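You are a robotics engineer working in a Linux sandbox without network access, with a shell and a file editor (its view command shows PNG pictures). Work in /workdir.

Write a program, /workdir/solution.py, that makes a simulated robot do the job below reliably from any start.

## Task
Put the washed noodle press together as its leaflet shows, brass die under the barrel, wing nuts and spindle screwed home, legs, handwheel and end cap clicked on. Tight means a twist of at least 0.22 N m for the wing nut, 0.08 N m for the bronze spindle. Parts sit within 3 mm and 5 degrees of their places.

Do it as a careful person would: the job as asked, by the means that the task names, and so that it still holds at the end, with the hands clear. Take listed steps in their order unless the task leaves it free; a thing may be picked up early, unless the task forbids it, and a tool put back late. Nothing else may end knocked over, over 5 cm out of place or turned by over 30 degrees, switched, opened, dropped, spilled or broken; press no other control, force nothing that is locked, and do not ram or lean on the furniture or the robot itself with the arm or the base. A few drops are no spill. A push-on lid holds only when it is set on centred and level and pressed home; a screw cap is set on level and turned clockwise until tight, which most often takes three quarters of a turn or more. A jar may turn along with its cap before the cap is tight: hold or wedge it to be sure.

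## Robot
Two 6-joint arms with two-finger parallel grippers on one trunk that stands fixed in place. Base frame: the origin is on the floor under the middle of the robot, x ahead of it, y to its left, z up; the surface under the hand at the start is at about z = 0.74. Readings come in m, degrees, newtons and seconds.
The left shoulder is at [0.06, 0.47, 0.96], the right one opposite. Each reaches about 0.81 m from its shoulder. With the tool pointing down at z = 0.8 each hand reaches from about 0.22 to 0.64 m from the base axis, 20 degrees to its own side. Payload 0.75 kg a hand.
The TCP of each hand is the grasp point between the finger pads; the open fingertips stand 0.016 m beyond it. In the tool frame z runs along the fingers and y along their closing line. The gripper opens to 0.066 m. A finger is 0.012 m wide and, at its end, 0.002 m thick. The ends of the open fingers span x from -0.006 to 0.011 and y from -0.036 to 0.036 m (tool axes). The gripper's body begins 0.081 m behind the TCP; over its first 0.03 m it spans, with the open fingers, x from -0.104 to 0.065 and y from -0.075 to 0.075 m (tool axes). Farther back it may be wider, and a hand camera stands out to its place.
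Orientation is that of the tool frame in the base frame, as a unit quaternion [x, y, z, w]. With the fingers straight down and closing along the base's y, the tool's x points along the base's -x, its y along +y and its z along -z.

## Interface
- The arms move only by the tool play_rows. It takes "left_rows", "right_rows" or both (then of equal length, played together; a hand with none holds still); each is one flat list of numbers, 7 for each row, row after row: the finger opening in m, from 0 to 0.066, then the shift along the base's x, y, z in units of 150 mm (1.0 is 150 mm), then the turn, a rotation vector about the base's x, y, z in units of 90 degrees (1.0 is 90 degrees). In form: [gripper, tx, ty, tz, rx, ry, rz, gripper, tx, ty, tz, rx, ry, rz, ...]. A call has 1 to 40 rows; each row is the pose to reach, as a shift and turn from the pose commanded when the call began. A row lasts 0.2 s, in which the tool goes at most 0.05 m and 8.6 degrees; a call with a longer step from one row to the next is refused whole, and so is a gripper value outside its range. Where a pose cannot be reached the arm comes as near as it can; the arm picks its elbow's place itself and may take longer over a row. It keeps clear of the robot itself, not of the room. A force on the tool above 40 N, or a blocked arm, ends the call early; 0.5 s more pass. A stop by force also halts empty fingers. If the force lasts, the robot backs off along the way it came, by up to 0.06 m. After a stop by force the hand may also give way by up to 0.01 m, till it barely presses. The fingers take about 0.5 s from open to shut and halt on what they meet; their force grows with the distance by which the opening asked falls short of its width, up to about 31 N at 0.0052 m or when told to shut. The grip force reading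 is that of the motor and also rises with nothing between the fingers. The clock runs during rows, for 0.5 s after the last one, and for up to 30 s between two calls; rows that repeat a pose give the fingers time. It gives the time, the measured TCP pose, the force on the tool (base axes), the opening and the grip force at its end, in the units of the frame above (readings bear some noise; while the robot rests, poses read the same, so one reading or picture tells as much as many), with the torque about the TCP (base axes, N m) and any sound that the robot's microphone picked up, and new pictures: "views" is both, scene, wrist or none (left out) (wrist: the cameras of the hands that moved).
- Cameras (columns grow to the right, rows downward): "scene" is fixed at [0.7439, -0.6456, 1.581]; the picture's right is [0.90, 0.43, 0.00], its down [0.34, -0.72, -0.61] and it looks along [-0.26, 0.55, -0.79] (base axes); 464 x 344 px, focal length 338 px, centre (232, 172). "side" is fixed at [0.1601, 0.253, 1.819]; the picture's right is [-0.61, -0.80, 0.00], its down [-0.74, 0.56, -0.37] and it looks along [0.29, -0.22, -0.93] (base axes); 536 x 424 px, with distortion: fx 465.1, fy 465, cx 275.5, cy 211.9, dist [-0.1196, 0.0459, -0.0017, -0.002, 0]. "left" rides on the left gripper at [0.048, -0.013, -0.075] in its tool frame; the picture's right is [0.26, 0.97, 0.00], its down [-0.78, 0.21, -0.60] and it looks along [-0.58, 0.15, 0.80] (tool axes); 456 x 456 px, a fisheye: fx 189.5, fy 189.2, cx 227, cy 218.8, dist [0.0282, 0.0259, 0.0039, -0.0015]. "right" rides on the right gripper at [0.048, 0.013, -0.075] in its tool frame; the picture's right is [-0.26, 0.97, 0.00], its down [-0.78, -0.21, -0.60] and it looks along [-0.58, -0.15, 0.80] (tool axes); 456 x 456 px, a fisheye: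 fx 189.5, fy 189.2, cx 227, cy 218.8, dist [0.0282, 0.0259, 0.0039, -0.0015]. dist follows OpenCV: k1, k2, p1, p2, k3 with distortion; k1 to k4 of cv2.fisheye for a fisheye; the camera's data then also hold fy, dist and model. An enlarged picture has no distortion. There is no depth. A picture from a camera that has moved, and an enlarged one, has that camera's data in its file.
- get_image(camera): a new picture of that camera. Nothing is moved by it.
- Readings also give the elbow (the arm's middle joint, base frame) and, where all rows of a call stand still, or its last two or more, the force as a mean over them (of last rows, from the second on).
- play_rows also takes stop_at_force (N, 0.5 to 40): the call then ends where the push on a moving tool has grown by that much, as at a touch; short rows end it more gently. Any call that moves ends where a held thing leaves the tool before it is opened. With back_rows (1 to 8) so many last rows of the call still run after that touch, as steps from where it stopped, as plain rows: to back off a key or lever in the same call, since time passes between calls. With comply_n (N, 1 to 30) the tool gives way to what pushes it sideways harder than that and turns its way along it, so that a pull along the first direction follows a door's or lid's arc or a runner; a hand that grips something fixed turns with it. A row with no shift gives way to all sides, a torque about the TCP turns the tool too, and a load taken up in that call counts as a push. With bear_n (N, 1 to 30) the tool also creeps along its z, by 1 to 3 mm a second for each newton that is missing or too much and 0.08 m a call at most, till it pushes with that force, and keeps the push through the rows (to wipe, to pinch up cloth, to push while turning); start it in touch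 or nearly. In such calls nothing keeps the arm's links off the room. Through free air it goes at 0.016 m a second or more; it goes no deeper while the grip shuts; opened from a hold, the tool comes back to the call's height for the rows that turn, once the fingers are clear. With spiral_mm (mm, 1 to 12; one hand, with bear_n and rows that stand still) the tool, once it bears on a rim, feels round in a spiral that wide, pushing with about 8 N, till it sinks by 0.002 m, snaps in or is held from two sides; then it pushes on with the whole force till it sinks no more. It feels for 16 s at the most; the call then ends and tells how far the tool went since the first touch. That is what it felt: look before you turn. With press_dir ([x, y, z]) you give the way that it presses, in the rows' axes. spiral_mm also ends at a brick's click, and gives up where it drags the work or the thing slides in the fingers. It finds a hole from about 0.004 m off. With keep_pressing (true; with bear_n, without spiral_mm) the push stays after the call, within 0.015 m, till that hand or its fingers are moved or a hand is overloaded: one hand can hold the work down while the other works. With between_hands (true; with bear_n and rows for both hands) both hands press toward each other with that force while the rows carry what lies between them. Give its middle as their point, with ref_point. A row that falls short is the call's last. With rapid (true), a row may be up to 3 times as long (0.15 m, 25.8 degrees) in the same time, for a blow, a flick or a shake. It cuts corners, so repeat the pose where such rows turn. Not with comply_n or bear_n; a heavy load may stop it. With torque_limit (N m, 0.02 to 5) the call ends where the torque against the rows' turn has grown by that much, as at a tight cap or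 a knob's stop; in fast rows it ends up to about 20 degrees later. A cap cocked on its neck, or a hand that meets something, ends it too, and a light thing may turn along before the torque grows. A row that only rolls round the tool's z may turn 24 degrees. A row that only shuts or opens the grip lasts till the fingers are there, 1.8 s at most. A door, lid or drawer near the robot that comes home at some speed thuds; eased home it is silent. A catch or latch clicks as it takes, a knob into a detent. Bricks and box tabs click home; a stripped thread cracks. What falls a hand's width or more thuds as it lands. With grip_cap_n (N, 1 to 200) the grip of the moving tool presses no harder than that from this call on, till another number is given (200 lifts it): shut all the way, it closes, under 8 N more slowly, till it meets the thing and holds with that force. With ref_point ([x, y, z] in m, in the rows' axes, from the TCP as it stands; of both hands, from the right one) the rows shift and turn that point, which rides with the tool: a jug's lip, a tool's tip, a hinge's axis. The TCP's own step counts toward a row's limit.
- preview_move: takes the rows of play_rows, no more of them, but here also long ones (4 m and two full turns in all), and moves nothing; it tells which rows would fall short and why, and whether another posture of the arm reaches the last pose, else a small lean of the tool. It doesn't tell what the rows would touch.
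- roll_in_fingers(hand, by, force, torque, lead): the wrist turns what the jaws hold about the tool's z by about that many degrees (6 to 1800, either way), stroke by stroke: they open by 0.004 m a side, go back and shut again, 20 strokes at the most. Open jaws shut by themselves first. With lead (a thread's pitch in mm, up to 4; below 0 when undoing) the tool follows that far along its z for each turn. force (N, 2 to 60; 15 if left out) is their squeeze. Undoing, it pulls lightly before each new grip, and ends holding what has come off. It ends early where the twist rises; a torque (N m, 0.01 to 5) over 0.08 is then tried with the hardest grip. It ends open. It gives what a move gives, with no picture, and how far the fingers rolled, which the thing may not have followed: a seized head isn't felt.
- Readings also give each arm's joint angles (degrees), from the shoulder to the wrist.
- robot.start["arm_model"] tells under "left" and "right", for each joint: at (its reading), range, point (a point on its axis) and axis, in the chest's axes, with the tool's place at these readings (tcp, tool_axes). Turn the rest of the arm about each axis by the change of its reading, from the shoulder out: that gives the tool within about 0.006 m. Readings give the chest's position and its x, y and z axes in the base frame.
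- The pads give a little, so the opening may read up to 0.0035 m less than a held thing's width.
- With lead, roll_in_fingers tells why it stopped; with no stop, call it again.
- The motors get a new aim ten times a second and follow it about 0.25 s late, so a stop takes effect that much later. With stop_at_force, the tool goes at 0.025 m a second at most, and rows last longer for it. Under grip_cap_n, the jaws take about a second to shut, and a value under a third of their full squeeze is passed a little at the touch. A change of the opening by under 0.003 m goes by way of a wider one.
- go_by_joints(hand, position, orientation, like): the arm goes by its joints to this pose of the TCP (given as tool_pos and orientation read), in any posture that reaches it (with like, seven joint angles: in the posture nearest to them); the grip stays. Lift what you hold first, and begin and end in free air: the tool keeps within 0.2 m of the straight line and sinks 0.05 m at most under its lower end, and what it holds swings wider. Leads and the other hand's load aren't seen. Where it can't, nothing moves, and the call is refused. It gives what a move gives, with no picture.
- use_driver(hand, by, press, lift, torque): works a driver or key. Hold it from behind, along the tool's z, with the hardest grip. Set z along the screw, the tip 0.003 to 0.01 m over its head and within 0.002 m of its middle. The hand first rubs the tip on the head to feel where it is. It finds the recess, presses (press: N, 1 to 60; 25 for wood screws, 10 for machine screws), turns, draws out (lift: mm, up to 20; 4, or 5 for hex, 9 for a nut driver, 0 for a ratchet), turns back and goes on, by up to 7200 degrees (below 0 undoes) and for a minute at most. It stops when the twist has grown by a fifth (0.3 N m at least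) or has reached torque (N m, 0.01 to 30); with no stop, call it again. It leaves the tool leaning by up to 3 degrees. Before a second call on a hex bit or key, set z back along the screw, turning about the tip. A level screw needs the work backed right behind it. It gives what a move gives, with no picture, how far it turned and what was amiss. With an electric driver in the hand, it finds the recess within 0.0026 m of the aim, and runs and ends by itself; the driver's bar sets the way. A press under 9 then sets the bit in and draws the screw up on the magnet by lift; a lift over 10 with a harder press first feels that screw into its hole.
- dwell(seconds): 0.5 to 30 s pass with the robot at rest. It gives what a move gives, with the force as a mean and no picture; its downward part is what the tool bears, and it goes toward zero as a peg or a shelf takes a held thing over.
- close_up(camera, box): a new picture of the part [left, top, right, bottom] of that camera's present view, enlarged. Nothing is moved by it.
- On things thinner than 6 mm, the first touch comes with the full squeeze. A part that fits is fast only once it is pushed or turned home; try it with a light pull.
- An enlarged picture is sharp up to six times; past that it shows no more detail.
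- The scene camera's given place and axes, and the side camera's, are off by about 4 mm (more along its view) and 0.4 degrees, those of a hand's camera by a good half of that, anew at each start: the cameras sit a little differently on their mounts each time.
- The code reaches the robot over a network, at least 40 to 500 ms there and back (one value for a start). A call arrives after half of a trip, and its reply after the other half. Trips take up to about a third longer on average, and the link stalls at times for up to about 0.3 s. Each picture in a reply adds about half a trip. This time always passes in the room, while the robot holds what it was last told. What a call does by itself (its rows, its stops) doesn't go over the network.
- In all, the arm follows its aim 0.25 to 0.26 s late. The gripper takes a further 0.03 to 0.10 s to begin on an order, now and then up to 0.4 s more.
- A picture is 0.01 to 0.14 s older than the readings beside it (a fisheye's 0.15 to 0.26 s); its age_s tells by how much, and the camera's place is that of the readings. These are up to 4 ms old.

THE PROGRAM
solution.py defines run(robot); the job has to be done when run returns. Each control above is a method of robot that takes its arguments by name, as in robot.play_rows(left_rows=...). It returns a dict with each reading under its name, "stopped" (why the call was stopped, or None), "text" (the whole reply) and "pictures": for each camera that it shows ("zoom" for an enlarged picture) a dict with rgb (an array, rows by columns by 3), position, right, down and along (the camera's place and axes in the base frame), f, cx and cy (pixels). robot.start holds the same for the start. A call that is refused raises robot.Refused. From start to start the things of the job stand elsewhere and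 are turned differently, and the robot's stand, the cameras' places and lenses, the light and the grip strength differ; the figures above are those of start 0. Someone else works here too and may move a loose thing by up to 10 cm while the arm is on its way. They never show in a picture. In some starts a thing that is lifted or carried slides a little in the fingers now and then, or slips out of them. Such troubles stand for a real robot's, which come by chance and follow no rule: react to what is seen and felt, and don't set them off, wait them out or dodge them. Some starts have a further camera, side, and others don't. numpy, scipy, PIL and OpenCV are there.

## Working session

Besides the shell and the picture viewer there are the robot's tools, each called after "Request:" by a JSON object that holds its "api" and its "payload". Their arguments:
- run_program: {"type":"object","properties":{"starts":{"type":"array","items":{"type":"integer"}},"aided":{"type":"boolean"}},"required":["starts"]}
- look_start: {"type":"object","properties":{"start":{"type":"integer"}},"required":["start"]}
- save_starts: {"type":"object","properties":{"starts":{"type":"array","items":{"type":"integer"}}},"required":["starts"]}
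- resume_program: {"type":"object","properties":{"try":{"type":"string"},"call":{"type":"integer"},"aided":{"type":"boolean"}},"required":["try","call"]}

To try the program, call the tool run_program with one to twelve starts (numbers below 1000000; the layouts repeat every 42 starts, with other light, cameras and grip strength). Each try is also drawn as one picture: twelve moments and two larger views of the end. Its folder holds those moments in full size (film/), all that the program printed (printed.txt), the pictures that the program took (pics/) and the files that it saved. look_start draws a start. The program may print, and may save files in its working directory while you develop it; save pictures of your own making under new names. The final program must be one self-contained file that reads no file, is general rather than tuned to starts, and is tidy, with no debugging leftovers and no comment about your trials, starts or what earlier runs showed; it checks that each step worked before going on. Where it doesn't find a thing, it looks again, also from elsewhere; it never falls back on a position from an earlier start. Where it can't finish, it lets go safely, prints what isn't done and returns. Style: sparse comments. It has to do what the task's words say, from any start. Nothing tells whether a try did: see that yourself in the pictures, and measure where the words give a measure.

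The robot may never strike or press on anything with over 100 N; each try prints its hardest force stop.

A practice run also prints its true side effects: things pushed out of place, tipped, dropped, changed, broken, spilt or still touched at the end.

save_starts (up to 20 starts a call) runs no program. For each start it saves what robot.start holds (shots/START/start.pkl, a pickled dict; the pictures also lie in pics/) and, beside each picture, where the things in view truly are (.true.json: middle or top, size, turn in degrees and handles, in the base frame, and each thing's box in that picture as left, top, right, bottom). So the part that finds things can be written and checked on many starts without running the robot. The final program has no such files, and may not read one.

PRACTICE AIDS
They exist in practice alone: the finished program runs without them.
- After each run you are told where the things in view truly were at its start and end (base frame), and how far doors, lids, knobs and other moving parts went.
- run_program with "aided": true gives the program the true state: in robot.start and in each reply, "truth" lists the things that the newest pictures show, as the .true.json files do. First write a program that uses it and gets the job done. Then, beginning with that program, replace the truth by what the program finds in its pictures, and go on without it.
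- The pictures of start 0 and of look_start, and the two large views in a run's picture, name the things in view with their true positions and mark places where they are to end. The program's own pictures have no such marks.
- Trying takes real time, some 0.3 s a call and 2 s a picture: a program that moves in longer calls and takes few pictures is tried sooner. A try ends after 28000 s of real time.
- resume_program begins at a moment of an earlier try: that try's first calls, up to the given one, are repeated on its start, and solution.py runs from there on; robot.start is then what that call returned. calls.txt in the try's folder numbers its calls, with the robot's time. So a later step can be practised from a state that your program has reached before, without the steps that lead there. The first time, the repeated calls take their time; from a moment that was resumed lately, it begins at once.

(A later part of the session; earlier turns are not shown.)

Request:
{"api": "run_program", "payload": {"starts": [2,4,6,7,8,9,10,11,13,14,16,18]}}

```text
start 2: the program ran to its end; ended at 1133 s after 571 calls; force stops 0; side effects: none; picture: runs/034_start2/film.png
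truly, at the start (base frame, m): green press base middle [0.524, 0.028, 0.756], turned -94.0 degrees; white catch dish middle [0.36, 0.377, 0.754], turned 104.0 degrees; press table middle [0.53, 0.288, 0.807], turned -95.0 degrees; brass die middle [0.303, -0.131, 0.749], turned -155.0 degrees; black die middle [0.343, 0.016, 0.749], turned 101.0 degrees; white die middle [0.326, -0.064, 0.749], turned -1.0 degrees; orange seal middle [0.328, 0.122, 0.752], turned -115.0 degrees; steel barrel middle [0.319, 0.252, 0.775], turned -97.0 degrees; cream piston middle [0.409, -0.165, 0.778], turned 88.0 degrees; blue barrel lid middle [0.518, -0.178, 0.748], turned 174.0 degrees; green yoke middle [0.603, -0.216, 0.747], turned -93.0 degrees; steel leg middle [0.441, 0.376, 0.775], turned 1.0 degrees; steel leg middle [0.44, 0.322, 0.775], turned -90.0 degrees; steel leg middle [0.427, 0.167, 0.775], turned -89.0 degrees; steel leg middle [0.406, 0.22, 0.775], turned 60.0 degrees; wing nut middle [0.669, -0.157, 0.749], turned -91.0 degrees
truly, at the end (base frame, m): green press base middle [0.524, 0.028, 0.756], turned -94.0 degrees; white catch dish middle [0.554, 0.026, 0.77], turned -40.0 degrees; press table middle [0.554, 0.026, 0.883], turned 86.0 degrees; brass die middle [0.555, 0.026, 0.833], turned -58.0 degrees; black die middle [0.343, 0.016, 0.749], turned 101.0 degrees; white die middle [0.326, -0.064, 0.749], turned -1.0 degrees; orange seal middle [0.555, 0.026, 0.826], turned 32.0 degrees; steel barrel middle [0.555, 0.026, 0.864], turned -22.0 degrees; cream piston middle [0.555, 0.025, 0.88], turned 135.0 degrees; blue barrel lid middle [0.554, 0.026, 0.901], turned -89.0 degrees; green yoke middle [0.555, 0.027, 0.931], turned -94.0 degrees;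 steel leg middle [0.595, 0.104, 0.792], turned 76.0 degrees; steel leg middle [0.523, 0.108, 0.792], turned -63.0 degrees; steel leg middle [0.584, -0.056, 0.792], turned -153.0 degrees; steel leg middle [0.512, -0.051, 0.792], turned -64.0 degrees; wing nut middle [0.669, -0.157, 0.749], turned -91.0 degrees
wing nut: it did not go in
wing nut: it did not go in
wing nut: there is no place to set the wing nut down
wing nut: there is no place to set the wing nut down
wing nut: there is no place to set the wing nut down
wing nut: there is no place to set the wing nut down
wing nut: there is no place to set the wing nut down
wing nut: there is no place to set the wing nut down
wing nut: there is no place to set the wing nut down
wing nut: there is no place to set the wing nut down
wing nut: there is no place to set the wing nut down
wing nut: there is no place to set the wing nut down
wing nut: there is no place to set the wing nut down
wing nut: there is no place to set the wing nut down
wing nut: there is no place to set the wing nut down
wing nut: there is no place to set the wing nut down
while standing down: there is no place to set the wing nut down
while standing down: there is no place to set the wing nut down
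while standing down: there is no place to set the wing nut down
FAIL Setback('the wing nut could not be put in place') calls 571 t 1133 real 1272 cpu 144

start 4: the program ran to its end; ended at 2087 s after 1186 calls; force stops 0; side effects: none; picture: runs/034_start4/film.png
truly, at the start (base frame, m): green press base middle [0.459, -0.004, 0.756], turned -92.0 degrees; white catch dish middle [0.345, 0.292, 0.754], turned -90.0 degrees; press table middle [0.571, 0.266, 0.807], turned -111.0 degrees; brass die middle [0.325, 0.04, 0.749], turned -98.0 degrees; black die middle [0.362, -0.26, 0.749], turned -111.0 degrees; white die middle [0.328, -0.159, 0.749], turned 160.0 degrees; orange seal middle [0.325, 0.112, 0.752], turned -90.0 degrees; steel barrel middle [0.332, 0.194, 0.775], turned -86.0 degrees; cream piston middle [0.449, -0.162, 0.778], turned -107.0 degrees; blue barrel lid middle [0.467, -0.242, 0.748], turned -88.0 degrees; green yoke middle [0.619, -0.292, 0.747], turned 89.0 degrees; steel leg middle [0.373, 0.363, 0.775], turned 179.0 degrees; steel leg middle [0.451, 0.325, 0.775], turned 37.0 degrees; steel leg middle [0.432, 0.232, 0.775], turned 47.0 degrees; steel leg middle [0.4, 0.184, 0.775], turned -105.0 degrees; wing nut middle [0.512, -0.426, 0.749], turned -70.0 degrees
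truly, at the end (base frame, m): green press base middle [0.459, -0.004, 0.756], turned -92.0 degrees; white catch dish middle [0.489, -0.005, 0.77], turned 120.0 degrees; press table middle [0.489, -0.005, 0.883], turned -92.0 degrees; brass die middle [0.489, -0.004, 0.833], turned -110.0 degrees; black die middle [0.405, 0.039, 0.765], turned -33.0 degrees; white die middle [0.403, -0.041, 0.765], turned -82.0 degrees; orange seal middle [0.489, -0.005, 0.826], turned -144.0 degrees; steel barrel middle [0.489, -0.005, 0.864], turned 150.0 degrees; cream piston middle [0.49, -0.005, 0.88], turned 149.0 degrees; blue barrel lid middle [0.489, -0.005, 0.901], turned 38.0 degrees; green yoke middle [0.489, -0.004, 0.931], turned 88.0 degrees; steel leg middle [0.45, -0.084, 0.792], turned 37.0 degrees; steel leg middle [0.522, -0.086, 0.792], turned -95.0 degrees; steel leg middle [0.528, 0.074, 0.792], turned -25.0 degrees; steel leg middle [0.456, 0.076, 0.792], turned -137.0 degrees; wing nut middle [0.491, 0.053, 0.947], turned -5.0 degrees
ok calls 1186 t 2087 real 2585 cpu 232

start 6: the program ran to its end; ended at 2261 s after 1324 calls; force stops 0; side effects: none; picture: runs/034_start6/film.png
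truly, at the start (base frame, m): green press base middle [0.529, -0.041, 0.756], turned 11.0 degrees; white catch dish middle [0.335, 0.263, 0.754], turned -50.0 degrees; press table middle [0.594, 0.198, 0.807], turned -92.0 degrees; brass die middle [0.35, -0.065, 0.749], turned -165.0 degrees; black die middle [0.329, -0.306, 0.749], turned 77.0 degrees; white die middle [0.316, -0.205, 0.749], turned 178.0 degrees; orange seal middle [0.316, 0.017, 0.752], turned -99.0 degrees; steel barrel middle [0.33, 0.146, 0.775], turned -81.0 degrees; cream piston middle [0.411, -0.218, 0.778], turned -85.0 degrees; blue barrel lid middle [0.52, -0.238, 0.748], turned -101.0 degrees; green yoke middle [0.627, -0.238, 0.747], turned -82.0 degrees; steel leg middle [0.471, 0.293, 0.775], turned 157.0 degrees; steel leg middle [0.457, 0.221, 0.775], turned -89.0 degrees; steel leg middle [0.408, 0.1, 0.775], turned -54.0 degrees; steel leg middle [0.5, 0.12, 0.775], turned 31.0 degrees; wing nut middle [0.719, -0.357, 0.749], turned -90.0 degrees
truly, at the end (base frame, m): green press base middle [0.529, -0.041, 0.756], turned 11.0 degrees; white catch dish middle [0.524, -0.012, 0.77], turned 59.0 degrees; press table middle [0.524, -0.011, 0.883], turned -169.0 degrees; brass die middle [0.524, -0.011, 0.833], turned 136.0 degrees; black die middle [0.501, -0.102, 0.765], turned -112.0 degrees; white die middle [0.579, -0.087, 0.765], turned -51.0 degrees; orange seal middle [0.524, -0.011, 0.826], turned -111.0 degrees; steel barrel middle [0.524, -0.011, 0.864], turned -110.0 degrees; cream piston middle [0.525, -0.011, 0.88], turned 55.0 degrees; blue barrel lid middle [0.525, -0.011, 0.901], turned -29.0 degrees; green yoke middle [0.524, -0.011, 0.931], turned -169.0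 degrees; steel leg middle [0.452, -0.062, 0.792], turned -153.0 degrees; steel leg middle [0.438, 0.008, 0.792], turned -78.0 degrees; steel leg middle [0.609, -0.031, 0.792], turned -93.0 degrees; steel leg middle [0.595, 0.04, 0.792], turned -9.0 degrees; wing nut middle [0.467, -0.022, 0.947], turned -100.0 degrees
wing nut: it did not go in
wing nut: it did not go in
wing nut: it did not go in
handwheel: it is not where it was
ok calls 1324 t 2261 real 2730 cpu 227

start 7: the program ran to its end; ended at 2453 s after 1416 calls; force stops 10, the hardest at 40 N; side effects: none; picture: runs/034_start7/film.png
truly, at the start (base frame, m): green press base middle [0.516, -0.012, 0.756], turned -2.0 degrees; white catch dish middle [0.332, 0.332, 0.754], turned -174.0 degrees; press table middle [0.576, 0.225, 0.807], turned 76.0 degrees; brass die middle [0.293, 0.02, 0.749], turned 172.0 degrees; black die middle [0.337, -0.262, 0.749], turned -138.0 degrees; white die middle [0.313, -0.127, 0.749], turned -64.0 degrees; orange seal middle [0.352, 0.098, 0.752], turned -86.0 degrees; steel barrel middle [0.323, 0.214, 0.775], turned -77.0 degrees; cream piston middle [0.609, -0.357, 0.778], turned 157.0 degrees; blue barrel lid middle [0.463, -0.223, 0.748], turned 87.0 degrees; green yoke middle [0.561, -0.202, 0.747], turned -117.0 degrees; steel leg middle [0.415, 0.367, 0.775], turned -108.0 degrees; steel leg middle [0.476, 0.277, 0.775], turned 73.0 degrees; steel leg middle [0.411, 0.241, 0.775], turned -92.0 degrees; steel leg middle [0.454, 0.192, 0.775], turned -49.0 degrees; wing nut middle [0.38, -0.188, 0.749], turned -93.0 degrees
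truly, at the end (base frame, m): green press base middle [0.515, -0.01, 0.756], turned -2.0 degrees; white catch dish middle [0.516, 0.019, 0.77], turned -93.0 degrees; press table middle [0.516, 0.02, 0.883], turned -2.0 degrees; brass die middle [0.517, 0.019, 0.833], turned -170.0 degrees; black die middle [0.474, -0.064, 0.765], turned -170.0 degrees; white die middle [0.553, -0.066, 0.765], turned -156.0 degrees; orange seal middle [0.516, 0.019, 0.826], turned 145.0 degrees; steel barrel middle [0.517, 0.019, 0.864], turned -159.0 degrees; cream piston middle [0.518, 0.019, 0.88], turned 155.0 degrees; blue barrel lid middle [0.517, 0.019, 0.901], turned -14.0 degrees; green yoke middle [0.516, 0.019, 0.931], turned 178.0 degrees; steel leg middle [0.437, 0.058, 0.792], turned -80.0 degrees; steel leg middle [0.597, 0.053, 0.792], turned 154.0 degrees; steel leg middle [0.435, -0.014, 0.792], turned -174.0 degrees; steel leg middle [0.595, -0.019, 0.792], turned 69.0 degrees; wing nut middle [0.458, 0.022, 0.947], turned -11.0 degrees
leg: it did not click
leg: the left arm was stopped (stopped in row 5 (left hand): the force on the tool passed its limit at 40 N (the readings are from after the stop); the commanded pose is now the measured one)
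leg: the left arm was stopped (stopped in row 5 (left hand): the force on the tool passed its limit at 40 N (the readings are from after the stop); the commanded pose is now the measured one)
leg: the left arm was stopped (stopped in row 7 (left hand): the force on the tool passed its limit at 40 N (the readings are from after the stop); the commanded pose is now the measured one)
leg: the left arm was stopped (stopped in row 4 (left hand): the force on the tool passed its limit at 40 N (the readings are from after the stop); the commanded pose is now the measured one)
leg: the left arm was stopped (stopped in row 7 (left hand): the force on the tool passed its limit at 40 N (the readings are from after the stop); the commanded pose is now the measured one)
leg: the left arm was stopped (stopped in row 5 (left hand): the force on the tool passed its limit at 40 N (the readings are from after the stop); the commanded pose is now the measured one)
leg: the left arm was stopped (stopped in row 9 (left hand): the force on the tool passed its limit at 40 N (the readings are from after the stop); the commanded pose is now the measured one)
leg: the left arm was stopped (stopped in row 6 (left hand): the force on the tool passed its limit at 40 N (the readings are from after the stop); the commanded pose is now the measured one)
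leg: the left arm was stopped (stopped in row 9 (left hand): the force on the tool passed its limit at 40 N (the readings are from after the stop); the commanded pose is now the measured one)
leg: the left arm was stopped (stopped in row 7 (left hand): the force on the tool passed its limit at 40 N (the readings are from after the stop); the commanded pose is now the measured one)
leg: it has slid in the fingers
wing nut: it did not go in
wing nut: it did not go in
handwheel: it is not where it was
ok calls 1416 t 2452 real 2842 cpu 200

start 8: the program ran to its end; ended at 2640 s after 1251 calls; force stops 1, the hardest at 40 N; side effects: none; picture: runs/034_start8/film.png
truly, at the start (base frame, m): green press base middle [0.54, 0.03, 0.756], turned 9.0 degrees; white catch dish middle [0.359, 0.365, 0.754], turned -90.0 degrees; press table middle [0.575, 0.302, 0.807], turned -95.0 degrees; brass die middle [0.373, 0.053, 0.749], turned -1.0 degrees; black die middle [0.377, -0.045, 0.749], turned 60.0 degrees; white die middle [0.396, -0.22, 0.749], turned 4.0 degrees; orange seal middle [0.36, 0.143, 0.752], turned -90.0 degrees; steel barrel middle [0.353, 0.246, 0.775], turned -87.0 degrees; cream piston middle [0.482, -0.134, 0.778], turned -61.0 degrees; blue barrel lid middle [0.579, -0.194, 0.748], turned -95.0 degrees; green yoke middle [0.704, -0.175, 0.747], turned -76.0 degrees; steel leg middle [0.467, 0.393, 0.775], turned 151.0 degrees; steel leg middle [0.466, 0.319, 0.775], turned -81.0 degrees; steel leg middle [0.481, 0.251, 0.775], turned -92.0 degrees; steel leg middle [0.453, 0.199, 0.775], turned 171.0 degrees; wing nut middle [0.689, -0.29, 0.749], turned -178.0 degrees
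truly, at the end (base frame, m): green press base middle [0.538, 0.033, 0.756], turned 11.0 degrees; white catch dish middle [0.533, 0.062, 0.77], turned -23.0 degrees; press table middle [0.533, 0.062, 0.883], turned -169.0 degrees; brass die middle [0.533, 0.062, 0.833], turned -1.0 degrees; black die middle [0.51, -0.028, 0.765], turned 11.0 degrees; white die middle [0.589, -0.013, 0.765], turned 145.0 degrees; orange seal middle [0.533, 0.062, 0.826], turned -24.0 degrees; steel barrel middle [0.533, 0.062, 0.864], turned 47.0 degrees; cream piston middle [0.534, 0.061, 0.88], turned -83.0 degrees; blue barrel lid middle [0.534, 0.061, 0.901], turned -44.0 degrees; green yoke middle [0.534, 0.062, 0.931], turned -169.0 degrees; steel leg middle [0.447, 0.082, 0.792], turned 102.0 degrees; steel leg middle [0.461, 0.012, 0.792], turned -50.0 degrees; steel leg middle [0.604, 0.113, 0.792], turned 179.0 degrees; steel leg middle [0.618, 0.042, 0.792], turned 91.0 degrees; wing nut middle [0.59, 0.073, 0.947], turned 115.0 degrees
leg: it did not click
leg: the left arm was stopped (stopped in row 6 (left hand): the force on the tool passed its limit at 40 N (the readings are from after the stop); the commanded pose is now the measured one)
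ok calls 1251 t 2640 real 2942 cpu 234

start 9: the program ran to its end; ended at 3385 s after 1502 calls; force stops 0; side effects: none; picture: runs/034_start9/film.png
truly, at the start (base frame, m): green press base middle [0.558, -0.051, 0.756], turned -179.0 degrees; white catch dish middle [0.457, 0.255, 0.754], turned -93.0 degrees; press table middle [0.62, 0.196, 0.807], turned -110.0 degrees; brass die middle [0.351, -0.013, 0.749], turned -60.0 degrees; black die middle [0.355, -0.09, 0.749], turned -165.0 degrees; white die middle [0.376, -0.247, 0.749], turned -51.0 degrees; orange seal middle [0.375, 0.062, 0.752], turned -90.0 degrees; steel barrel middle [0.378, 0.143, 0.775], turned -82.0 degrees; cream piston middle [0.485, -0.316, 0.778], turned 169.0 degrees; blue barrel lid middle [0.584, -0.232, 0.748], turned -106.0 degrees; green yoke middle [0.67, -0.247, 0.747], turned -92.0 degrees; steel leg middle [0.376, 0.311, 0.775], turned -115.0 degrees; steel leg middle [0.444, 0.159, 0.775], turned -79.0 degrees; steel leg middle [0.473, 0.07, 0.775], turned -123.0 degrees; steel leg middle [0.501, 0.123, 0.775], turned 66.0 degrees; wing nut middle [0.394, -0.315, 0.749], turned -137.0 degrees
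truly, at the end (base frame, m): green press base middle [0.558, -0.051, 0.756], turned -180.0 degrees; white catch dish middle [0.559, -0.08, 0.77], turned -32.0 degrees; press table middle [0.559, -0.081, 0.883], turned 0.0 degrees; brass die middle [0.559, -0.08, 0.833], turned -149.0 degrees; black die middle [0.599, 0.004, 0.765], turned -95.0 degrees; white die middle [0.519, 0.004, 0.765], turned -11.0 degrees; orange seal middle [0.559, -0.08, 0.826], turned -108.0 degrees; steel barrel middle [0.559, -0.08, 0.864], turned -123.0 degrees; cream piston middle [0.559, -0.08, 0.88], turned -50.0 degrees; blue barrel lid middle [0.56, -0.08, 0.901], turned -76.0 degrees; green yoke middle [0.558, -0.081, 0.931], turned 179.0 degrees; steel leg middle [0.479, -0.117, 0.792], turned -93.0 degrees; steel leg middle [0.478, -0.045, 0.792], turned -9.0 degrees; steel leg middle [0.638, -0.044, 0.792], turned -112.0 degrees; steel leg middle [0.639, -0.116, 0.792], turned 86.0 degrees; wing nut middle [0.501, -0.081, 0.947], turned -2.0 degrees
table: no hand can take it to its place
table: no hand can take it to its place
ok calls 1502 t 3385 real 3670 cpu 472

start 10: the program ran to its end; ended at 2183 s after 1216 calls; force stops 0; side effects: none; picture: runs/034_start10/film.png
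truly, at the start (base frame, m): green press base middle [0.521, -0.001, 0.756], turned -91.0 degrees; white catch dish middle [0.328, 0.307, 0.754], turned -85.0 degrees; press table middle [0.733, 0.289, 0.807], turned -4.0 degrees; brass die middle [0.413, -0.147, 0.749], turned 86.0 degrees; black die middle [0.539, 0.187, 0.749], turned -134.0 degrees; white die middle [0.426, -0.217, 0.749], turned -98.0 degrees; orange seal middle [0.306, -0.007, 0.752], turned -60.0 degrees; steel barrel middle [0.349, 0.194, 0.775], turned -92.0 degrees; cream piston middle [0.317, -0.232, 0.778], turned 117.0 degrees; blue barrel lid middle [0.324, -0.142, 0.748], turned -57.0 degrees; green yoke middle [0.519, -0.201, 0.747], turned -112.0 degrees; steel leg middle [0.541, 0.281, 0.775], turned -85.0 degrees; steel leg middle [0.5, 0.296, 0.775], turned -102.0 degrees; steel leg middle [0.442, 0.247, 0.775], turned 79.0 degrees; steel leg middle [0.384, 0.118, 0.775], turned -111.0 degrees; wing nut middle [0.618, -0.163, 0.749], turned 173.0 degrees
truly, at the end (base frame, m): green press base middle [0.521, -0.001, 0.756], turned -91.0 degrees; white catch dish middle [0.551, -0.002, 0.77], turned 93.0 degrees; press table middle [0.551, -0.001, 0.883], turned 89.0 degrees; brass die middle [0.551, 0.0, 0.833], turned 116.0 degrees; black die middle [0.466, 0.04, 0.765], turned -24.0 degrees; white die middle [0.466, -0.039, 0.765], turned -27.0 degrees; orange seal middle [0.551, -0.002, 0.826], turned 69.0 degrees; steel barrel middle [0.551, -0.001, 0.864], turned -13.0 degrees; cream piston middle [0.552, 0.0, 0.88], turned -154.0 degrees; blue barrel lid middle [0.552, 0.0, 0.901], turned 72.0 degrees; green yoke middle [0.551, -0.002, 0.931], turned -92.0 degrees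; steel leg middle [0.516, 0.079, 0.792], turned -75.0 degrees; steel leg middle [0.514, -0.081, 0.792], turned 179.0 degrees; steel leg middle [0.588, 0.078, 0.792], turned 149.0 degrees; steel leg middle [0.586, -0.082, 0.792], turned -152.0 degrees; wing nut middle [0.552, 0.057, 0.947], turned 161.0 degrees
ok calls 1216 t 2183 real 2625 cpu 219

start 11: the program ran to its end; ended at 2552 s after 1199 calls; force stops 0; side effects: none; picture: runs/034_start11/film.png
truly, at the start (base frame, m): green press base middle [0.536, 0.001, 0.756], turned 86.0 degrees; white catch dish middle [0.316, 0.324, 0.754], turned 107.0 degrees; press table middle [0.548, 0.273, 0.807], turned -86.0 degrees; brass die middle [0.311, 0.042, 0.749], turned -88.0 degrees; black die middle [0.311, -0.036, 0.749], turned -171.0 degrees; white die middle [0.308, -0.142, 0.749], turned 13.0 degrees; orange seal middle [0.383, 0.118, 0.752], turned -77.0 degrees; steel barrel middle [0.346, 0.211, 0.775], turned 175.0 degrees; cream piston middle [0.312, -0.27, 0.778], turned 139.0 degrees; blue barrel lid middle [0.472, -0.177, 0.748], turned 161.0 degrees; green yoke middle [0.581, -0.225, 0.747], turned -93.0 degrees; steel leg middle [0.399, 0.33, 0.775], turned 172.0 degrees; steel leg middle [0.44, 0.184, 0.775], turned 151.0 degrees; steel leg middle [0.448, 0.283, 0.775], turned -84.0 degrees; steel leg middle [0.409, 0.009, 0.775], turned -23.0 degrees; wing nut middle [0.497, -0.339, 0.749], turned 106.0 degrees
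truly, at the end (base frame, m): green press base middle [0.536, 0.001, 0.756], turned 86.0 degrees; white catch dish middle [0.506, 0.003, 0.77], turned -45.0 degrees; press table middle [0.506, 0.003, 0.883], turned -95.0 degrees; black die middle [0.588, -0.043, 0.765], turned 94.0 degrees; white die middle [0.594, 0.036, 0.765], turned 49.0 degrees; orange seal middle [0.506, 0.003, 0.826], turned -124.0 degrees; steel barrel middle [0.506, 0.004, 0.864], turned -110.0 degrees; cream piston middle [0.506, 0.004, 0.88], turned -136.0 degrees; blue barrel lid middle [0.506, 0.004, 0.901], turned 122.0 degrees; green yoke middle [0.506, 0.004, 0.931], turned -95.0 degrees; steel leg middle [0.464, -0.074, 0.792], turned -112.0 degrees; steel leg middle [0.536, -0.079, 0.792], turned 38.0 degrees; steel leg middle [0.476, 0.085, 0.792], turned -79.0 degrees; steel leg middle [0.548, 0.08, 0.792], turned -7.0 degrees; wing nut middle [0.511, 0.061, 0.947], turned 175.0 degrees; wing nut middle [0.501, -0.054, 0.947], turned 20.0 degrees
The press will bar the way to the ring of the black die, so that die goes in first.
The press will bar the way to the ring of the white die, so that die goes in first.
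wing nut: it did not go in
ok calls 1199 t 2552 real 2803 cpu 165

start 13: the program ran to its end; ended at 1155 s after 646 calls; force stops 0; side effects: none; picture: runs/034_start13/film.png
truly, at the start (base frame, m): green press base middle [0.495, -0.058, 0.756], turned -90.0 degrees; white catch dish middle [0.318, 0.269, 0.754], turned -161.0 degrees; press table middle [0.532, 0.208, 0.807], turned -90.0 degrees; brass die middle [0.311, -0.018, 0.749], turned -35.0 degrees; black die middle [0.352, -0.119, 0.749], turned -67.0 degrees; white die middle [0.321, -0.274, 0.749], turned -159.0 degrees; orange seal middle [0.325, 0.062, 0.752], turned -90.0 degrees; steel barrel middle [0.311, 0.145, 0.775], turned -19.0 degrees; cream piston middle [0.475, -0.214, 0.778], turned -105.0 degrees; blue barrel lid middle [0.482, -0.296, 0.748], turned -15.0 degrees; green yoke middle [0.665, -0.254, 0.747], turned -86.0 degrees; steel leg middle [0.404, 0.296, 0.775], turned 19.0 degrees; steel leg middle [0.417, 0.171, 0.775], turned -107.0 degrees; steel leg middle [0.484, 0.081, 0.775], turned -109.0 degrees; steel leg middle [0.383, 0.074, 0.775], turned -88.0 degrees; wing nut middle [0.64, -0.103, 0.749], turned -145.0 degrees
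truly, at the end (base frame, m): green press base middle [0.495, -0.058, 0.756], turned -90.0 degrees; white catch dish middle [0.525, -0.059, 0.77], turned 37.0 degrees; press table middle [0.525, -0.058, 0.883], turned 90.0 degrees; brass die middle [0.525, -0.057, 0.833], turned -16.0 degrees; black die middle [0.295, -0.174, 0.749], turned -73.0 degrees; white die middle [0.321, -0.274, 0.749], turned -159.0 degrees; orange seal middle [0.526, -0.058, 0.826], turned 167.0 degrees; steel barrel middle [0.525, -0.057, 0.864], turned -15.0 degrees; cream piston middle [0.525, -0.057, 0.88], turned 153.0 degrees; blue barrel lid middle [0.525, -0.057, 0.901], turned -56.0 degrees; green yoke middle [0.525, -0.057, 0.931], turned -90.0 degrees; steel leg middle [0.561, -0.138, 0.792], turned -11.0 degrees; steel leg middle [0.489, -0.138, 0.792], turned -128.0 degrees; steel leg middle [0.561, 0.022, 0.792], turned -177.0 degrees; steel leg middle [0.489, 0.022, 0.792], turned -118.0 degrees; wing nut middle [0.525, 0.0, 0.955], turned -68.0 degrees
brass die: the right arm was stopped (stopped in row 16 (right hand): the held thing left the tool; the commanded pose is now the measured one)
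barrel: the right arm was stopped (stopped in row 8 (right hand): the held thing left the tool; the commanded pose is now the measured one)
wing nut: it did not go in
wing nut: it did not go in
wing nut: there is no place to set the wing nut down
wing nut: there is no place to set the wing nut down
wing nut: there is no place to set the wing nut down
wing nut: there is no place to set the wing nut down
wing nut: there is no place to set the wing nut down
wing nut: there is no place to set the wing nut down
wing nut: there is no place to set the wing nut down
wing nut: there is no place to set the wing nut down
wing nut: there is no place to set the wing nut down
wing nut: there is no place to set the wing nut down
wing nut: there is no place to set the wing nut down
wing nut: there is no place to set the wing nut down
wing nut: there is no place to set the wing nut down
wing nut: there is no place to set the wing nut down
while standing down: there is no place to set the wing nut down
while standing down: there is no place to set the wing nut down
while standing down: there is no place to set the wing nut down
FAIL Setback('the wing nut could not be put in place') calls 646 t 1155 real 1292 cpu 159

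start 14: the program ran to its end; ended at 3316 s after 1486 calls; force stops 1, the hardest at 40 N; side effects: none; picture: runs/034_start14/film.png
truly, at the start (base frame, m): green press base middle [0.584, -0.016, 0.756], turned -97.0 degrees; white catch dish middle [0.406, 0.306, 0.754], turned 40.0 degrees; press table middle [0.619, 0.23, 0.807], turned -111.0 degrees; brass die middle [0.361, 0.032, 0.749], turned -97.0 degrees; black die middle [0.365, -0.062, 0.749], turned -54.0 degrees; white die middle [0.373, -0.147, 0.749], turned 159.0 degrees; orange seal middle [0.38, 0.114, 0.752], turned -90.0 degrees; steel barrel middle [0.377, 0.194, 0.775], turned -79.0 degrees; cream piston middle [0.464, -0.191, 0.778], turned -175.0 degrees; blue barrel lid middle [0.563, -0.189, 0.748], turned -129.0 degrees; green yoke middle [0.646, -0.232, 0.747], turned -92.0 degrees; steel leg middle [0.502, 0.318, 0.775], turned -38.0 degrees; steel leg middle [0.506, 0.266, 0.775], turned -71.0 degrees; steel leg middle [0.499, 0.197, 0.775], turned 56.0 degrees; steel leg middle [0.441, 0.113, 0.775], turned 122.0 degrees; wing nut middle [0.508, -0.418, 0.749], turned 134.0 degrees
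truly, at the end (base frame, m): green press base middle [0.584, -0.016, 0.756], turned -97.0 degrees; white catch dish middle [0.615, -0.019, 0.77], turned -109.0 degrees; press table middle [0.613, -0.019, 0.883], turned 83.0 degrees; black die middle [0.535, 0.03, 0.765], turned 19.0 degrees; white die middle [0.525, -0.048, 0.765], turned 32.0 degrees; orange seal middle [0.614, -0.019, 0.826], turned 173.0 degrees; steel barrel middle [0.614, -0.019, 0.864], turned -84.0 degrees; cream piston middle [0.615, -0.02, 0.88], turned 78.0 degrees; blue barrel lid middle [0.615, -0.019, 0.901], turned -45.0 degrees; green yoke middle [0.614, -0.02, 0.931], turned -97.0 degrees; steel leg middle [0.568, -0.094, 0.792], turned -83.0 degrees; steel leg middle [0.588, 0.065, 0.792], turned -160.0 degrees; steel leg middle [0.64, -0.103, 0.792], turned 59.0 degrees; steel leg middle [0.659, 0.056, 0.792], turned 74.0 degrees; wing nut middle [0.621, 0.038, 0.947], turned -53.0 degrees; wing nut middle [0.606, -0.077, 0.947], turned -125.0 degrees
barrel: it is too heavy to be lifted so far out
yoke: it did not go in
ok calls 1486 t 3316 real 3496 cpu 325

start 16: the program ran to its end; ended at 3606 s after 1994 calls; force stops 0; side effects: none; picture: runs/034_start16/film.png
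truly, at the start (base frame, m): green press base middle [0.495, 0.142, 0.756], turned -90.0 degrees; white catch dish middle [0.333, 0.471, 0.754], turned -82.0 degrees; press table middle [0.555, 0.38, 0.807], turned -94.0 degrees; brass die middle [0.328, 0.177, 0.749], turned -103.0 degrees; black die middle [0.356, 0.104, 0.749], turned 115.0 degrees; white die middle [0.407, -0.091, 0.749], turned -90.0 degrees; orange seal middle [0.299, 0.271, 0.752], turned -105.0 degrees; steel barrel middle [0.369, 0.354, 0.775], turned 0.0 degrees; cream piston middle [0.522, -0.012, 0.778], turned -83.0 degrees; blue barrel lid middle [0.513, -0.091, 0.748], turned -89.0 degrees; green yoke middle [0.604, -0.072, 0.747], turned -95.0 degrees; steel leg middle [0.658, 0.487, 0.775], turned 88.0 degrees; steel leg middle [0.443, 0.442, 0.775], turned 45.0 degrees; steel leg middle [0.436, 0.394, 0.775], turned -79.0 degrees; steel leg middle [0.444, 0.329, 0.775], turned -46.0 degrees; wing nut middle [0.307, -0.194, 0.749], turned 39.0 degrees
truly, at the end (base frame, m): green press base middle [0.495, 0.142, 0.756], turned -90.0 degrees; white catch dish middle [0.525, 0.142, 0.77], turned 171.0 degrees; press table middle [0.524, 0.143, 0.883], turned -90.0 degrees; brass die middle [0.524, 0.143, 0.833], turned -74.0 degrees; black die middle [0.441, 0.182, 0.765], turned -8.0 degrees; white die middle [0.441, 0.102, 0.765], turned -10.0 degrees; orange seal middle [0.525, 0.143, 0.826], turned -11.0 degrees; steel barrel middle [0.525, 0.143, 0.864], turned 34.0 degrees; cream piston middle [0.525, 0.144, 0.88], turned -77.0 degrees; blue barrel lid middle [0.525, 0.144, 0.901], turned -129.0 degrees; green yoke middle [0.524, 0.143, 0.931], turned -90.0 degrees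; steel leg middle [0.561, 0.062, 0.792], turned 87.0 degrees; steel leg middle [0.489, 0.062, 0.792], turned 75.0 degrees; steel leg middle [0.489, 0.222, 0.792], turned -109.0 degrees; steel leg middle [0.561, 0.222, 0.792], turned -36.0 degrees; wing nut middle [0.524, 0.201, 0.947], turned 123.0 degrees
brass die: it sits askew
brass die: it did not go in
piston: it did not go in
wing nut: it did not go in
end cap: it did not click
end cap: it did not click
end cap: it did not click
end cap: its catch has come open
end cap: it did not click
end cap: it did not click
end cap: it did not click
end cap: it did not click
black die: it is not where it was
ok calls 1994 t 3606 real 3926 cpu 428

start 18: the program ran to its end; ended at 865 s after 542 calls; force stops 0; side effects: none; picture: runs/034_start18/film.png
truly, at the start (base frame, m): green press base middle [0.481, -0.004, 0.756], turned -5.0 degrees; white catch dish middle [0.344, 0.284, 0.754], turned -113.0 degrees; press table middle [0.656, 0.318, 0.807], turned 177.0 degrees; brass die middle [0.306, -0.074, 0.749], turned -108.0 degrees; black die middle [0.306, 0.043, 0.749], turned 155.0 degrees; white die middle [0.327, -0.183, 0.749], turned -154.0 degrees; orange seal middle [0.314, 0.131, 0.752], turned -99.0 degrees; steel barrel middle [0.614, 0.172, 0.775], turned -16.0 degrees; cream piston middle [0.321, -0.283, 0.778], turned -7.0 degrees; blue barrel lid middle [0.473, -0.177, 0.748], turned -40.0 degrees; green yoke middle [0.572, -0.212, 0.747], turned -86.0 degrees; steel leg middle [0.494, 0.358, 0.775], turned -120.0 degrees; steel leg middle [0.472, 0.276, 0.775], turned -126.0 degrees; steel leg middle [0.407, 0.121, 0.775], turned -62.0 degrees; steel leg middle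 [0.501, 0.117, 0.775], turned -88.0 degrees; wing nut middle [0.635, -0.18, 0.749], turned 75.0 degrees
truly, at the end (base frame, m): green press base middle [0.481, -0.004, 0.756], turned -5.0 degrees; white catch dish middle [0.485, 0.026, 0.77], turned -40.0 degrees; press table middle [0.485, 0.026, 0.883], turned -5.0 degrees; brass die middle [0.485, 0.026, 0.833], turned -132.0 degrees; black die middle [0.306, 0.043, 0.749], turned 155.0 degrees; white die middle [0.327, -0.183, 0.749], turned -154.0 degrees; orange seal middle [0.485, 0.026, 0.826], turned -39.0 degrees; steel barrel middle [0.485, 0.026, 0.864], turned 8.0 degrees; cream piston middle [0.485, 0.027, 0.88], turned -82.0 degrees; blue barrel lid middle [0.485, 0.027, 0.901], turned -135.0 degrees; green yoke middle [0.486, 0.026, 0.931], turned 175.0 degrees; steel leg middle [0.407, 0.069, 0.792], turned -106.0 degrees; steel leg middle [0.401, -0.003, 0.792], turned -152.0 degrees; steel leg middle [0.561, -0.017, 0.792], turned -86.0 degrees; steel leg middle [0.567, 0.055, 0.792], turned -133.0 degrees; wing nut middle [0.543, 0.021, 0.955], turned 67.0 degrees
barrel: it is not where it was
wing nut: it did not go in
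wing nut: it did not go in
wing nut: there is no place to set the wing nut down
wing nut: there is no place to set the wing nut down
wing nut: there is no place to set the wing nut down
wing nut: there is no place to set the wing nut down
wing nut: there is no place to set the wing nut down
wing nut: there is no place to set the wing nut down
wing nut: there is no place to set the wing nut down
wing nut: there is no place to set the wing nut down
wing nut: there is no place to set the wing nut down
wing nut: there is no place to set the wing nut down
wing nut: there is no place to set the wing nut down
wing nut: there is no place to set the wing nut down
wing nut: there is no place to set the wing nut down
wing nut: there is no place to set the wing nut down
while standing down: there is no place to set the wing nut down
while standing down: there is no place to set the wing nut down
while standing down: there is no place to set the wing nut down
FAIL Setback('the wing nut could not be put in place') calls 542 t 865 real 963 cpu 71
```

```bash
cd /workdir; cat dev/lg.py; for s in 2 13 18; do echo "#### $s"; awk '/=== STEP 12/{p=1} p' runs/034_start$s/log.txt | grep -v "locate\|no place" | cut -c1-150 | head -64; done
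```

```text
import sys,re
# compact log view: lg.py run [from_step [to_step]]
L=open(f'/workdir/runs/{sys.argv[1]}/log.txt').read().split('\n'); a=int(sys.argv[2]) if len(sys.argv)>2 else -1; b=int(sys.argv[3]) if len(sys.argv)>3 else 99
st=-1; buf=''
for l in L:
    m=re.search(r'=== STEP (\d+)',l)
    if m: st=int(m[1])
    if not a<=st<=b or re.search(r' (locate|feel|host|STATE|found|sought|above|load) ',l): continue
    w=l.split()
    if len(w)>2 and w[2]=='stroke': buf=f'{w[0]} S{float(w[3]):.0f} w{float(w[5]):.0f}/{float(w[6]):.0f} m{w[9]} '+' '.join(w[10:]); continue
    if len(w)>2 and w[2]=='watch' and buf: buf+=f' q{w[3]} '+' '.join(w[5:8]); continue
    if len(w)>2 and w[2] in('gain','turned') and buf: print(buf,w[2][0],*w[3:5]); buf=''; continue
    print(l[:170])
#### 2
483 980s === STEP 12 wing nut
483 980s PLAN wing nut right 15.57 seat tilt 40.00 [0.293 -0.246] [0.554 -0.032]
486 1000s sight wing nut 0.42 164 [-0.7 -2.3 1.7 -0.3 0.2 3.0]
489 1005s sight wing nut 0.45 157 [-0.6 0.7 -0.2 -0.0 0.4 0.3]
490 1007s at grasp [-1.9 -0.4 -0.1 -0.0 0.2 0.5]
491 1009s width 15.60 33.10
492 1012s load 2.07 -6.00 27.74
494 1013s sought 0.45 0
494 1013s feel 0.45 101 [0.8 0.2 0.2 2.5 3.0 3.3]
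499 1026s sought 0.51 2
499 1026s feel 0.60 98 [-0.7 -0.0 -2.1 -1.0 -9.3 -3.4]
499 1026s host 0.57 103 [-0.4 -0.7 0.4]
499 1026s hover [-2.0 -1.5 -19.0 -6.3 7.3 -3.9] -3.70
503 1030s feel 0.60 95 [0.2 -0.0 -0.2 0.3 0.6 0.3]
503 1030s host 0.57 137 [-0.1 -0.1 0.2]
503 1030s hover [-1.2 -0.2 -12.8 0.2 -0.3 0.0] -3.25
504 1033s above [0.5 2.1 10.3 0.3 -0.2 0.1]
505 1035s above [1.1 0.3 10.8 0.2 -0.5 0.1]
506 1036s above [0.8 0.0 9.0 0.2 -0.3 0.1]
507 1038s lowered -1.50 [2.7 1.8 6.6 0.9 -1.1 0.1]
508 1040s seek 1.20 [0.6 0.0 0.4 0.1 0.2 -0.1] [-17.6, -17.7, -2.4]
509 1042s seek 1.59 [-0.9 -1.3 -1.7 -0.2 0.0 -0.1] [23.2, 21.2, 3.9]
510 1044s lowered -1.50 [0.2 0.1 4.1 0.4 -0.3 -0.2]
510 1044s inside 4.12 False
513 1045s feel 0.62 95 [0.2 -0.0 -0.3 0.1 -0.0 0.0]
513 1045s host 0.61 94 [-0.3 -0.1 0.5]
513 1045s seen at [-1.4 -2.2 4.0 0.6 -0.5 -0.2]
513 1045s TROUBLE Setback('it did not go in') put<set_down<advance<complete
519 1053s feel 0.61 91 [-0.1 -0.1 0.1 0.1 -0.0 -0.2]
519 1053s host 0.56 149 [-0.2 -0.2 0.4]
519 1053s hover [-1.2 0.1 -17.9 -0.1 0.5 -0.1] -3.27
523 1057s feel 0.59 96 [0.1 0.1 -0.2 0.0 0.1 0.1]
523 1057s host 0.53 127 [-0.3 -0.1 0.3]
523 1057s hover [0.4 -0.3 -11.8 0.0 -0.1 -0.0] -3.26
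524 1060s above [0.9 0.3 11.4 0.3 -0.1 -0.1]
525 1061s above [0.8 0.4 10.6 0.2 -0.2 -0.1]
526 1062s above [0.4 0.3 8.4 0.2 -0.1 -0.1]
527 1064s lowered -1.50 [2.7 2.3 6.4 0.9 -1.2 -0.0]
528 1067s seek 1.20 [1.4 1.5 0.6 -0.1 0.3 0.1] [-8.3, -8.8, 1.7]
529 1068s seek 1.59 [-1.0 -1.8 -1.6 -0.2 0.1 -0.0] [17.6, 16.2, 5.2]
530 1070s lowered -1.50 [-0.3 -0.1 4.0 0.3 -0.5 -0.0]
530 1070s inside 4.03 False
533 1071s feel 0.60 99 [0.2 0.0 -0.3 0.1 -0.2 0.2]
533 1071s host 0.63 99 [-0.3 -0.1 0.5]
533 1071s seen at [-1.7 -2.5 4.2 0.7 -0.7 -0.3]
533 1071s TROUBLE Setback('it did not go in') put<set_down<advance<complete
561 1117s FAIL Traceback (most recent call last):
  File "/workdir/dev/lib.py", line 75, in dev_run
    job=Job(robot); job.assemble()
                    ~~~~~~~~~~~~^^
  File "/workdir/src/i_job.py", line 132, in assemble
    self.work()
    ~~~~~~~~~^^
  File "/workdir/src/i_job.py", line 139, in work
    self.complete(self.todo[0])
    ~~~~~~~~~~~~~^^^^^^^^^^^^^^
  File "/workdir/src/i_job.py", line 126, in complete
    raise Setback(f"the {seat.name} could not be put in place")
lib.Setback: the wing nut could not be put in place

568 1128s   >> stopped in row 2 (right hand): the force on the tool changed by as much as was asked; the commanded pose now lies on the row's line, as
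#### 13
561 1028s === STEP 12 wing nut
561 1028s PLAN wing nut left 9.29 seat tilt 35.00 [0.370 0.000] [0.524 0.001]
565 1045s sight wing nut 0.49 167 [3.3 3.6 0.2 0.4 -0.4 2.6]
568 1049s sight wing nut 0.44 161 [-0.2 0.2 -0.2 0.1 -0.1 -0.0]
569 1051s at grasp [1.6 -0.2 1.8 -0.0 -0.4 0.1]
570 1052s at grasp [0.2 0.9 -0.6 0.1 0.0 0.2]
571 1053s width 15.80 33.30
572 1056s load 0.69 -4.36 27.62
574 1057s feel 0.58 84 [-0.8 -0.8 -1.6 1.0 -3.6 -0.1]
578 1065s feel 0.60 79 [-0.1 -0.3 -0.0 1.5 -0.5 1.1]
578 1065s host 0.77 130 [-0.0 -0.2 -0.1]
578 1065s hover [-0.7 -0.0 -18.4 0.4 -0.6 1.9] -3.19
582 1069s feel 0.62 81 [-0.0 0.0 -0.1 0.1 -0.4 -0.2]
582 1069s host 0.78 117 [-0.2 -0.1 0.0]
582 1069s hover [-0.7 -0.6 -14.3 0.4 0.2 0.1] -3.21
583 1071s above [0.5 -0.2 6.8 -0.1 0.0 0.1]
584 1073s lowered -1.50 [0.0 -0.6 7.0 -0.3 -0.7 -0.0]
585 1075s seek 1.20 [-0.0 0.0 0.3 -0.2 0.2 -0.2] [21.3, -24.4, 5.5]
586 1076s seek 1.59 [-1.6 0.1 -2.8 0.5 0.5 -0.2] [-18.9, 21.4, -3.5]
587 1078s lowered -1.50 [-0.2 -0.3 3.6 -0.0 -0.3 -0.2]
587 1078s inside 3.58 False
590 1079s feel 0.64 79 [0.3 0.0 -0.5 -0.6 0.5 -1.1]
590 1079s host 0.83 83 [-0.1 -0.1 -0.1]
590 1079s seen at [-2.4 0.4 3.9 0.3 0.0 1.1]
590 1079s TROUBLE Setback('it did not go in') put<set_down<advance<complete
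596 1086s feel 0.60 80 [-0.1 -0.1 0.3 0.7 -0.0 0.8]
596 1086s host 0.78 135 [-0.0 -0.2 -0.1]
596 1086s hover [-0.3 0.5 -18.0 0.2 -0.3 1.1] -3.19
600 1089s feel 0.60 79 [-0.2 0.0 0.3 0.3 -0.7 0.4]
600 1089s host 0.79 123 [-0.1 -0.2 -0.0]
600 1089s hover [-0.9 0.6 -16.5 0.4 0.6 0.7] -3.19
601 1091s above [0.1 -0.1 6.4 0.3 0.1 -0.0]
602 1093s lowered -1.50 [0.3 -0.2 6.5 -0.5 -0.4 0.1]
603 1095s seek 1.20 [-0.4 -0.1 0.4 0.3 0.1 -0.4] [21.2, -24.4, 5.7]
604 1097s seek 1.59 [-2.0 0.4 -2.5 0.4 0.4 0.1] [-18.7, 20.3, -4.7]
605 1098s lowered -1.50 [0.2 0.1 3.4 -0.3 -0.0 -0.0]
605 1098s inside 3.36 False
608 1099s feel 0.61 79 [0.3 -0.0 -0.5 -0.6 0.6 -1.0]
608 1099s host 0.81 82 [-0.1 -0.1 -0.0]
608 1099s seen at [-2.3 0.4 3.8 0.1 0.2 1.2]
608 1099s TROUBLE Setback('it did not go in') put<set_down<advance<complete
636 1140s FAIL Traceback (most recent call last):
  File "/workdir/dev/lib.py", line 75, in dev_run
    job=Job(robot); job.assemble()
                    ~~~~~~~~~~~~^^
  File "/workdir/src/i_job.py", line 132, in assemble
    self.work()
    ~~~~~~~~~^^
  File "/workdir/src/i_job.py", line 139, in work
    self.complete(self.todo[0])
    ~~~~~~~~~~~~~^^^^^^^^^^^^^^
  File "/workdir/src/i_job.py", line 126, in complete
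    raise Setback(f"the {seat.name} could not be put in place")
lib.Setback: the wing nut could not be put in place

643 1150s   >> stopped in row 1 (left hand): the force on the tool changed by as much as was asked; the commanded pose now lies on the row's line, as 
#### 18
449 733s === STEP 12 wing nut
449 733s PLAN wing nut right 9.92 seat tilt 45.00 [0.636 -0.172] [0.542 0.029]
453 746s sight wing nut 0.43 154 [-0.7 0.1 0.7 -0.1 0.0 -4.1]
456 751s sight wing nut 0.46 152 [-2.2 -2.3 1.0 0.3 -0.1 -2.0]
457 752s at grasp [0.1 0.9 0.0 -0.1 -0.1 0.0]
458 754s width 16.00 21.80
459 756s load 0.79 -3.55 28.46
461 757s sought 0.49 0
461 757s feel 0.49 97 [-0.7 0.1 -1.9 1.7 -4.2 0.9]
465 765s feel 0.62 92 [-0.1 -0.0 -0.1 0.4 -0.7 -0.5]
465 765s host 0.58 52 [-0.0 0.1 -0.3]
465 765s hover [0.5 0.3 -19.2 -0.0 1.1 -0.7] -3.04
469 768s feel 0.61 89 [-0.1 -0.0 0.2 0.0 -0.2 -0.1]
469 768s host 0.61 56 [-0.0 0.1 -0.2]
469 768s hover [-0.6 -0.1 -12.8 0.1 0.0 -0.1] -2.98
470 770s above [-0.3 1.0 10.4 -0.0 0.1 -0.1]
471 772s above [-0.3 0.9 10.4 0.1 -0.1 -0.0]
472 773s above [-0.3 0.6 8.4 0.1 -0.1 -0.1]
473 774s lowered -1.50 [1.5 2.2 7.1 0.8 -0.7 0.0]
474 776s seek 1.20 [1.3 -0.1 0.5 -0.1 0.1 -0.1] [-17.0, -17.9, -0.4]
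475 778s seek 1.59 [-0.5 -0.6 0.7 -0.1 0.0 -0.2] [20.2, 21.5, 5.3]
476 780s seek 1.90 [0.2 -0.7 0.5 0.0 0.3 -0.0] [-1.5, 0.0, 9.3]
477 782s seek 2.16 [1.6 -0.6 0.5 -0.3 -0.1 -0.1] [-18.2, -21.3, -2.1]
478 783s lowered -1.50 [0.8 0.2 7.2 0.5 -0.6 -0.3]
480 788s lowered -3.00 [1.8 1.2 6.5 1.1 -0.6 0.1]
480 788s inside 6.53 False
483 789s feel 0.62 88 [-0.3 -0.1 0.4 -0.0 1.1 -0.4]
483 789s host 0.72 41 [-0.0 0.1 -0.5]
483 789s seen at [2.3 1.8 6.9 0.2 -0.1 0.3]
483 789s TROUBLE Setback('it did not go in') put<set_down<advance<complete
489 796s feel 0.66 87 [-0.1 -0.1 0.1 0.3 -0.0 -0.6]
489 796s host 0.61 51 [-0.1 0.1 -0.2]
489 796s hover [-0.2 0.2 -19.8 0.3 0.8 -0.3] -3.07
493 799s feel 0.63 87 [-0.0 0.0 0.1 -0.1 -0.0 -0.2]
493 799s host 0.59 49 [-0.1 0.0 -0.3]
493 799s hover [-0.2 -0.5 -13.2 -0.0 0.4 -0.2] -3.06
494 801s above [0.6 0.7 8.3 0.2 -0.2 -0.1]
495 802s above [-0.7 -0.3 9.2 0.1 0.1 -0.1]
496 803s above [0.8 -0.2 7.4 0.2 -0.1 -0.1]
497 805s lowered -1.50 [1.9 1.5 6.4 0.9 -1.0 0.2]
498 807s seek 1.20 [0.4 -0.1 0.5 -0.2 -0.1 0.3] [-16.3, -16.9, -0.2]
499 808s seek 1.59 [-0.4 -0.8 0.1 -0.1 0.2 -0.2] [18.8, 20.4, 5.5]
500 810s seek 1.90 [-1.3 -1.0 -2.1 -0.4 0.4 0.3] [-18.3, -17.2, 0.2]
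501 811s lowered -1.50 [-0.4 0.3 3.7 -0.0 -0.0 0.1]
501 811s inside 3.74 False
504 812s feel 0.61 89 [0.2 -0.1 -0.3 0.2 -0.3 0.1]
504 812s host 0.80 35 [0.0 0.0 0.0]
504 812s seen at [-2.0 -1.6 3.5 0.2 -0.4 -0.4]
504 812s TROUBLE Setback('it did not go in') put<set_down<advance<complete
532 851s FAIL Traceback (most recent call last):
  File "/workdir/dev/lib.py", line 75, in dev_run
    job=Job(robot); job.assemble()
                    ~~~~~~~~~~~~^^
  File "/workdir/src/i_job.py", line 132, in assemble
    self.work()
    ~~~~~~~~~^^
  File "/workdir/src/i_job.py", line 139, in work
    self.complete(self.todo[0])
    ~~~~~~~~~~~~~^^^^^^^^^^^^^^
  File "/workdir/src/i_job.py", line 126, in complete
    raise Setback(f"the {seat.name} could not be put in place")
lib.Setback: the wing nut could not be put in place

539 860s   >> stopped in row 1 (right hand): the force on the tool changed by as much as was asked; the commanded pose now lies on the row's line, as 
```

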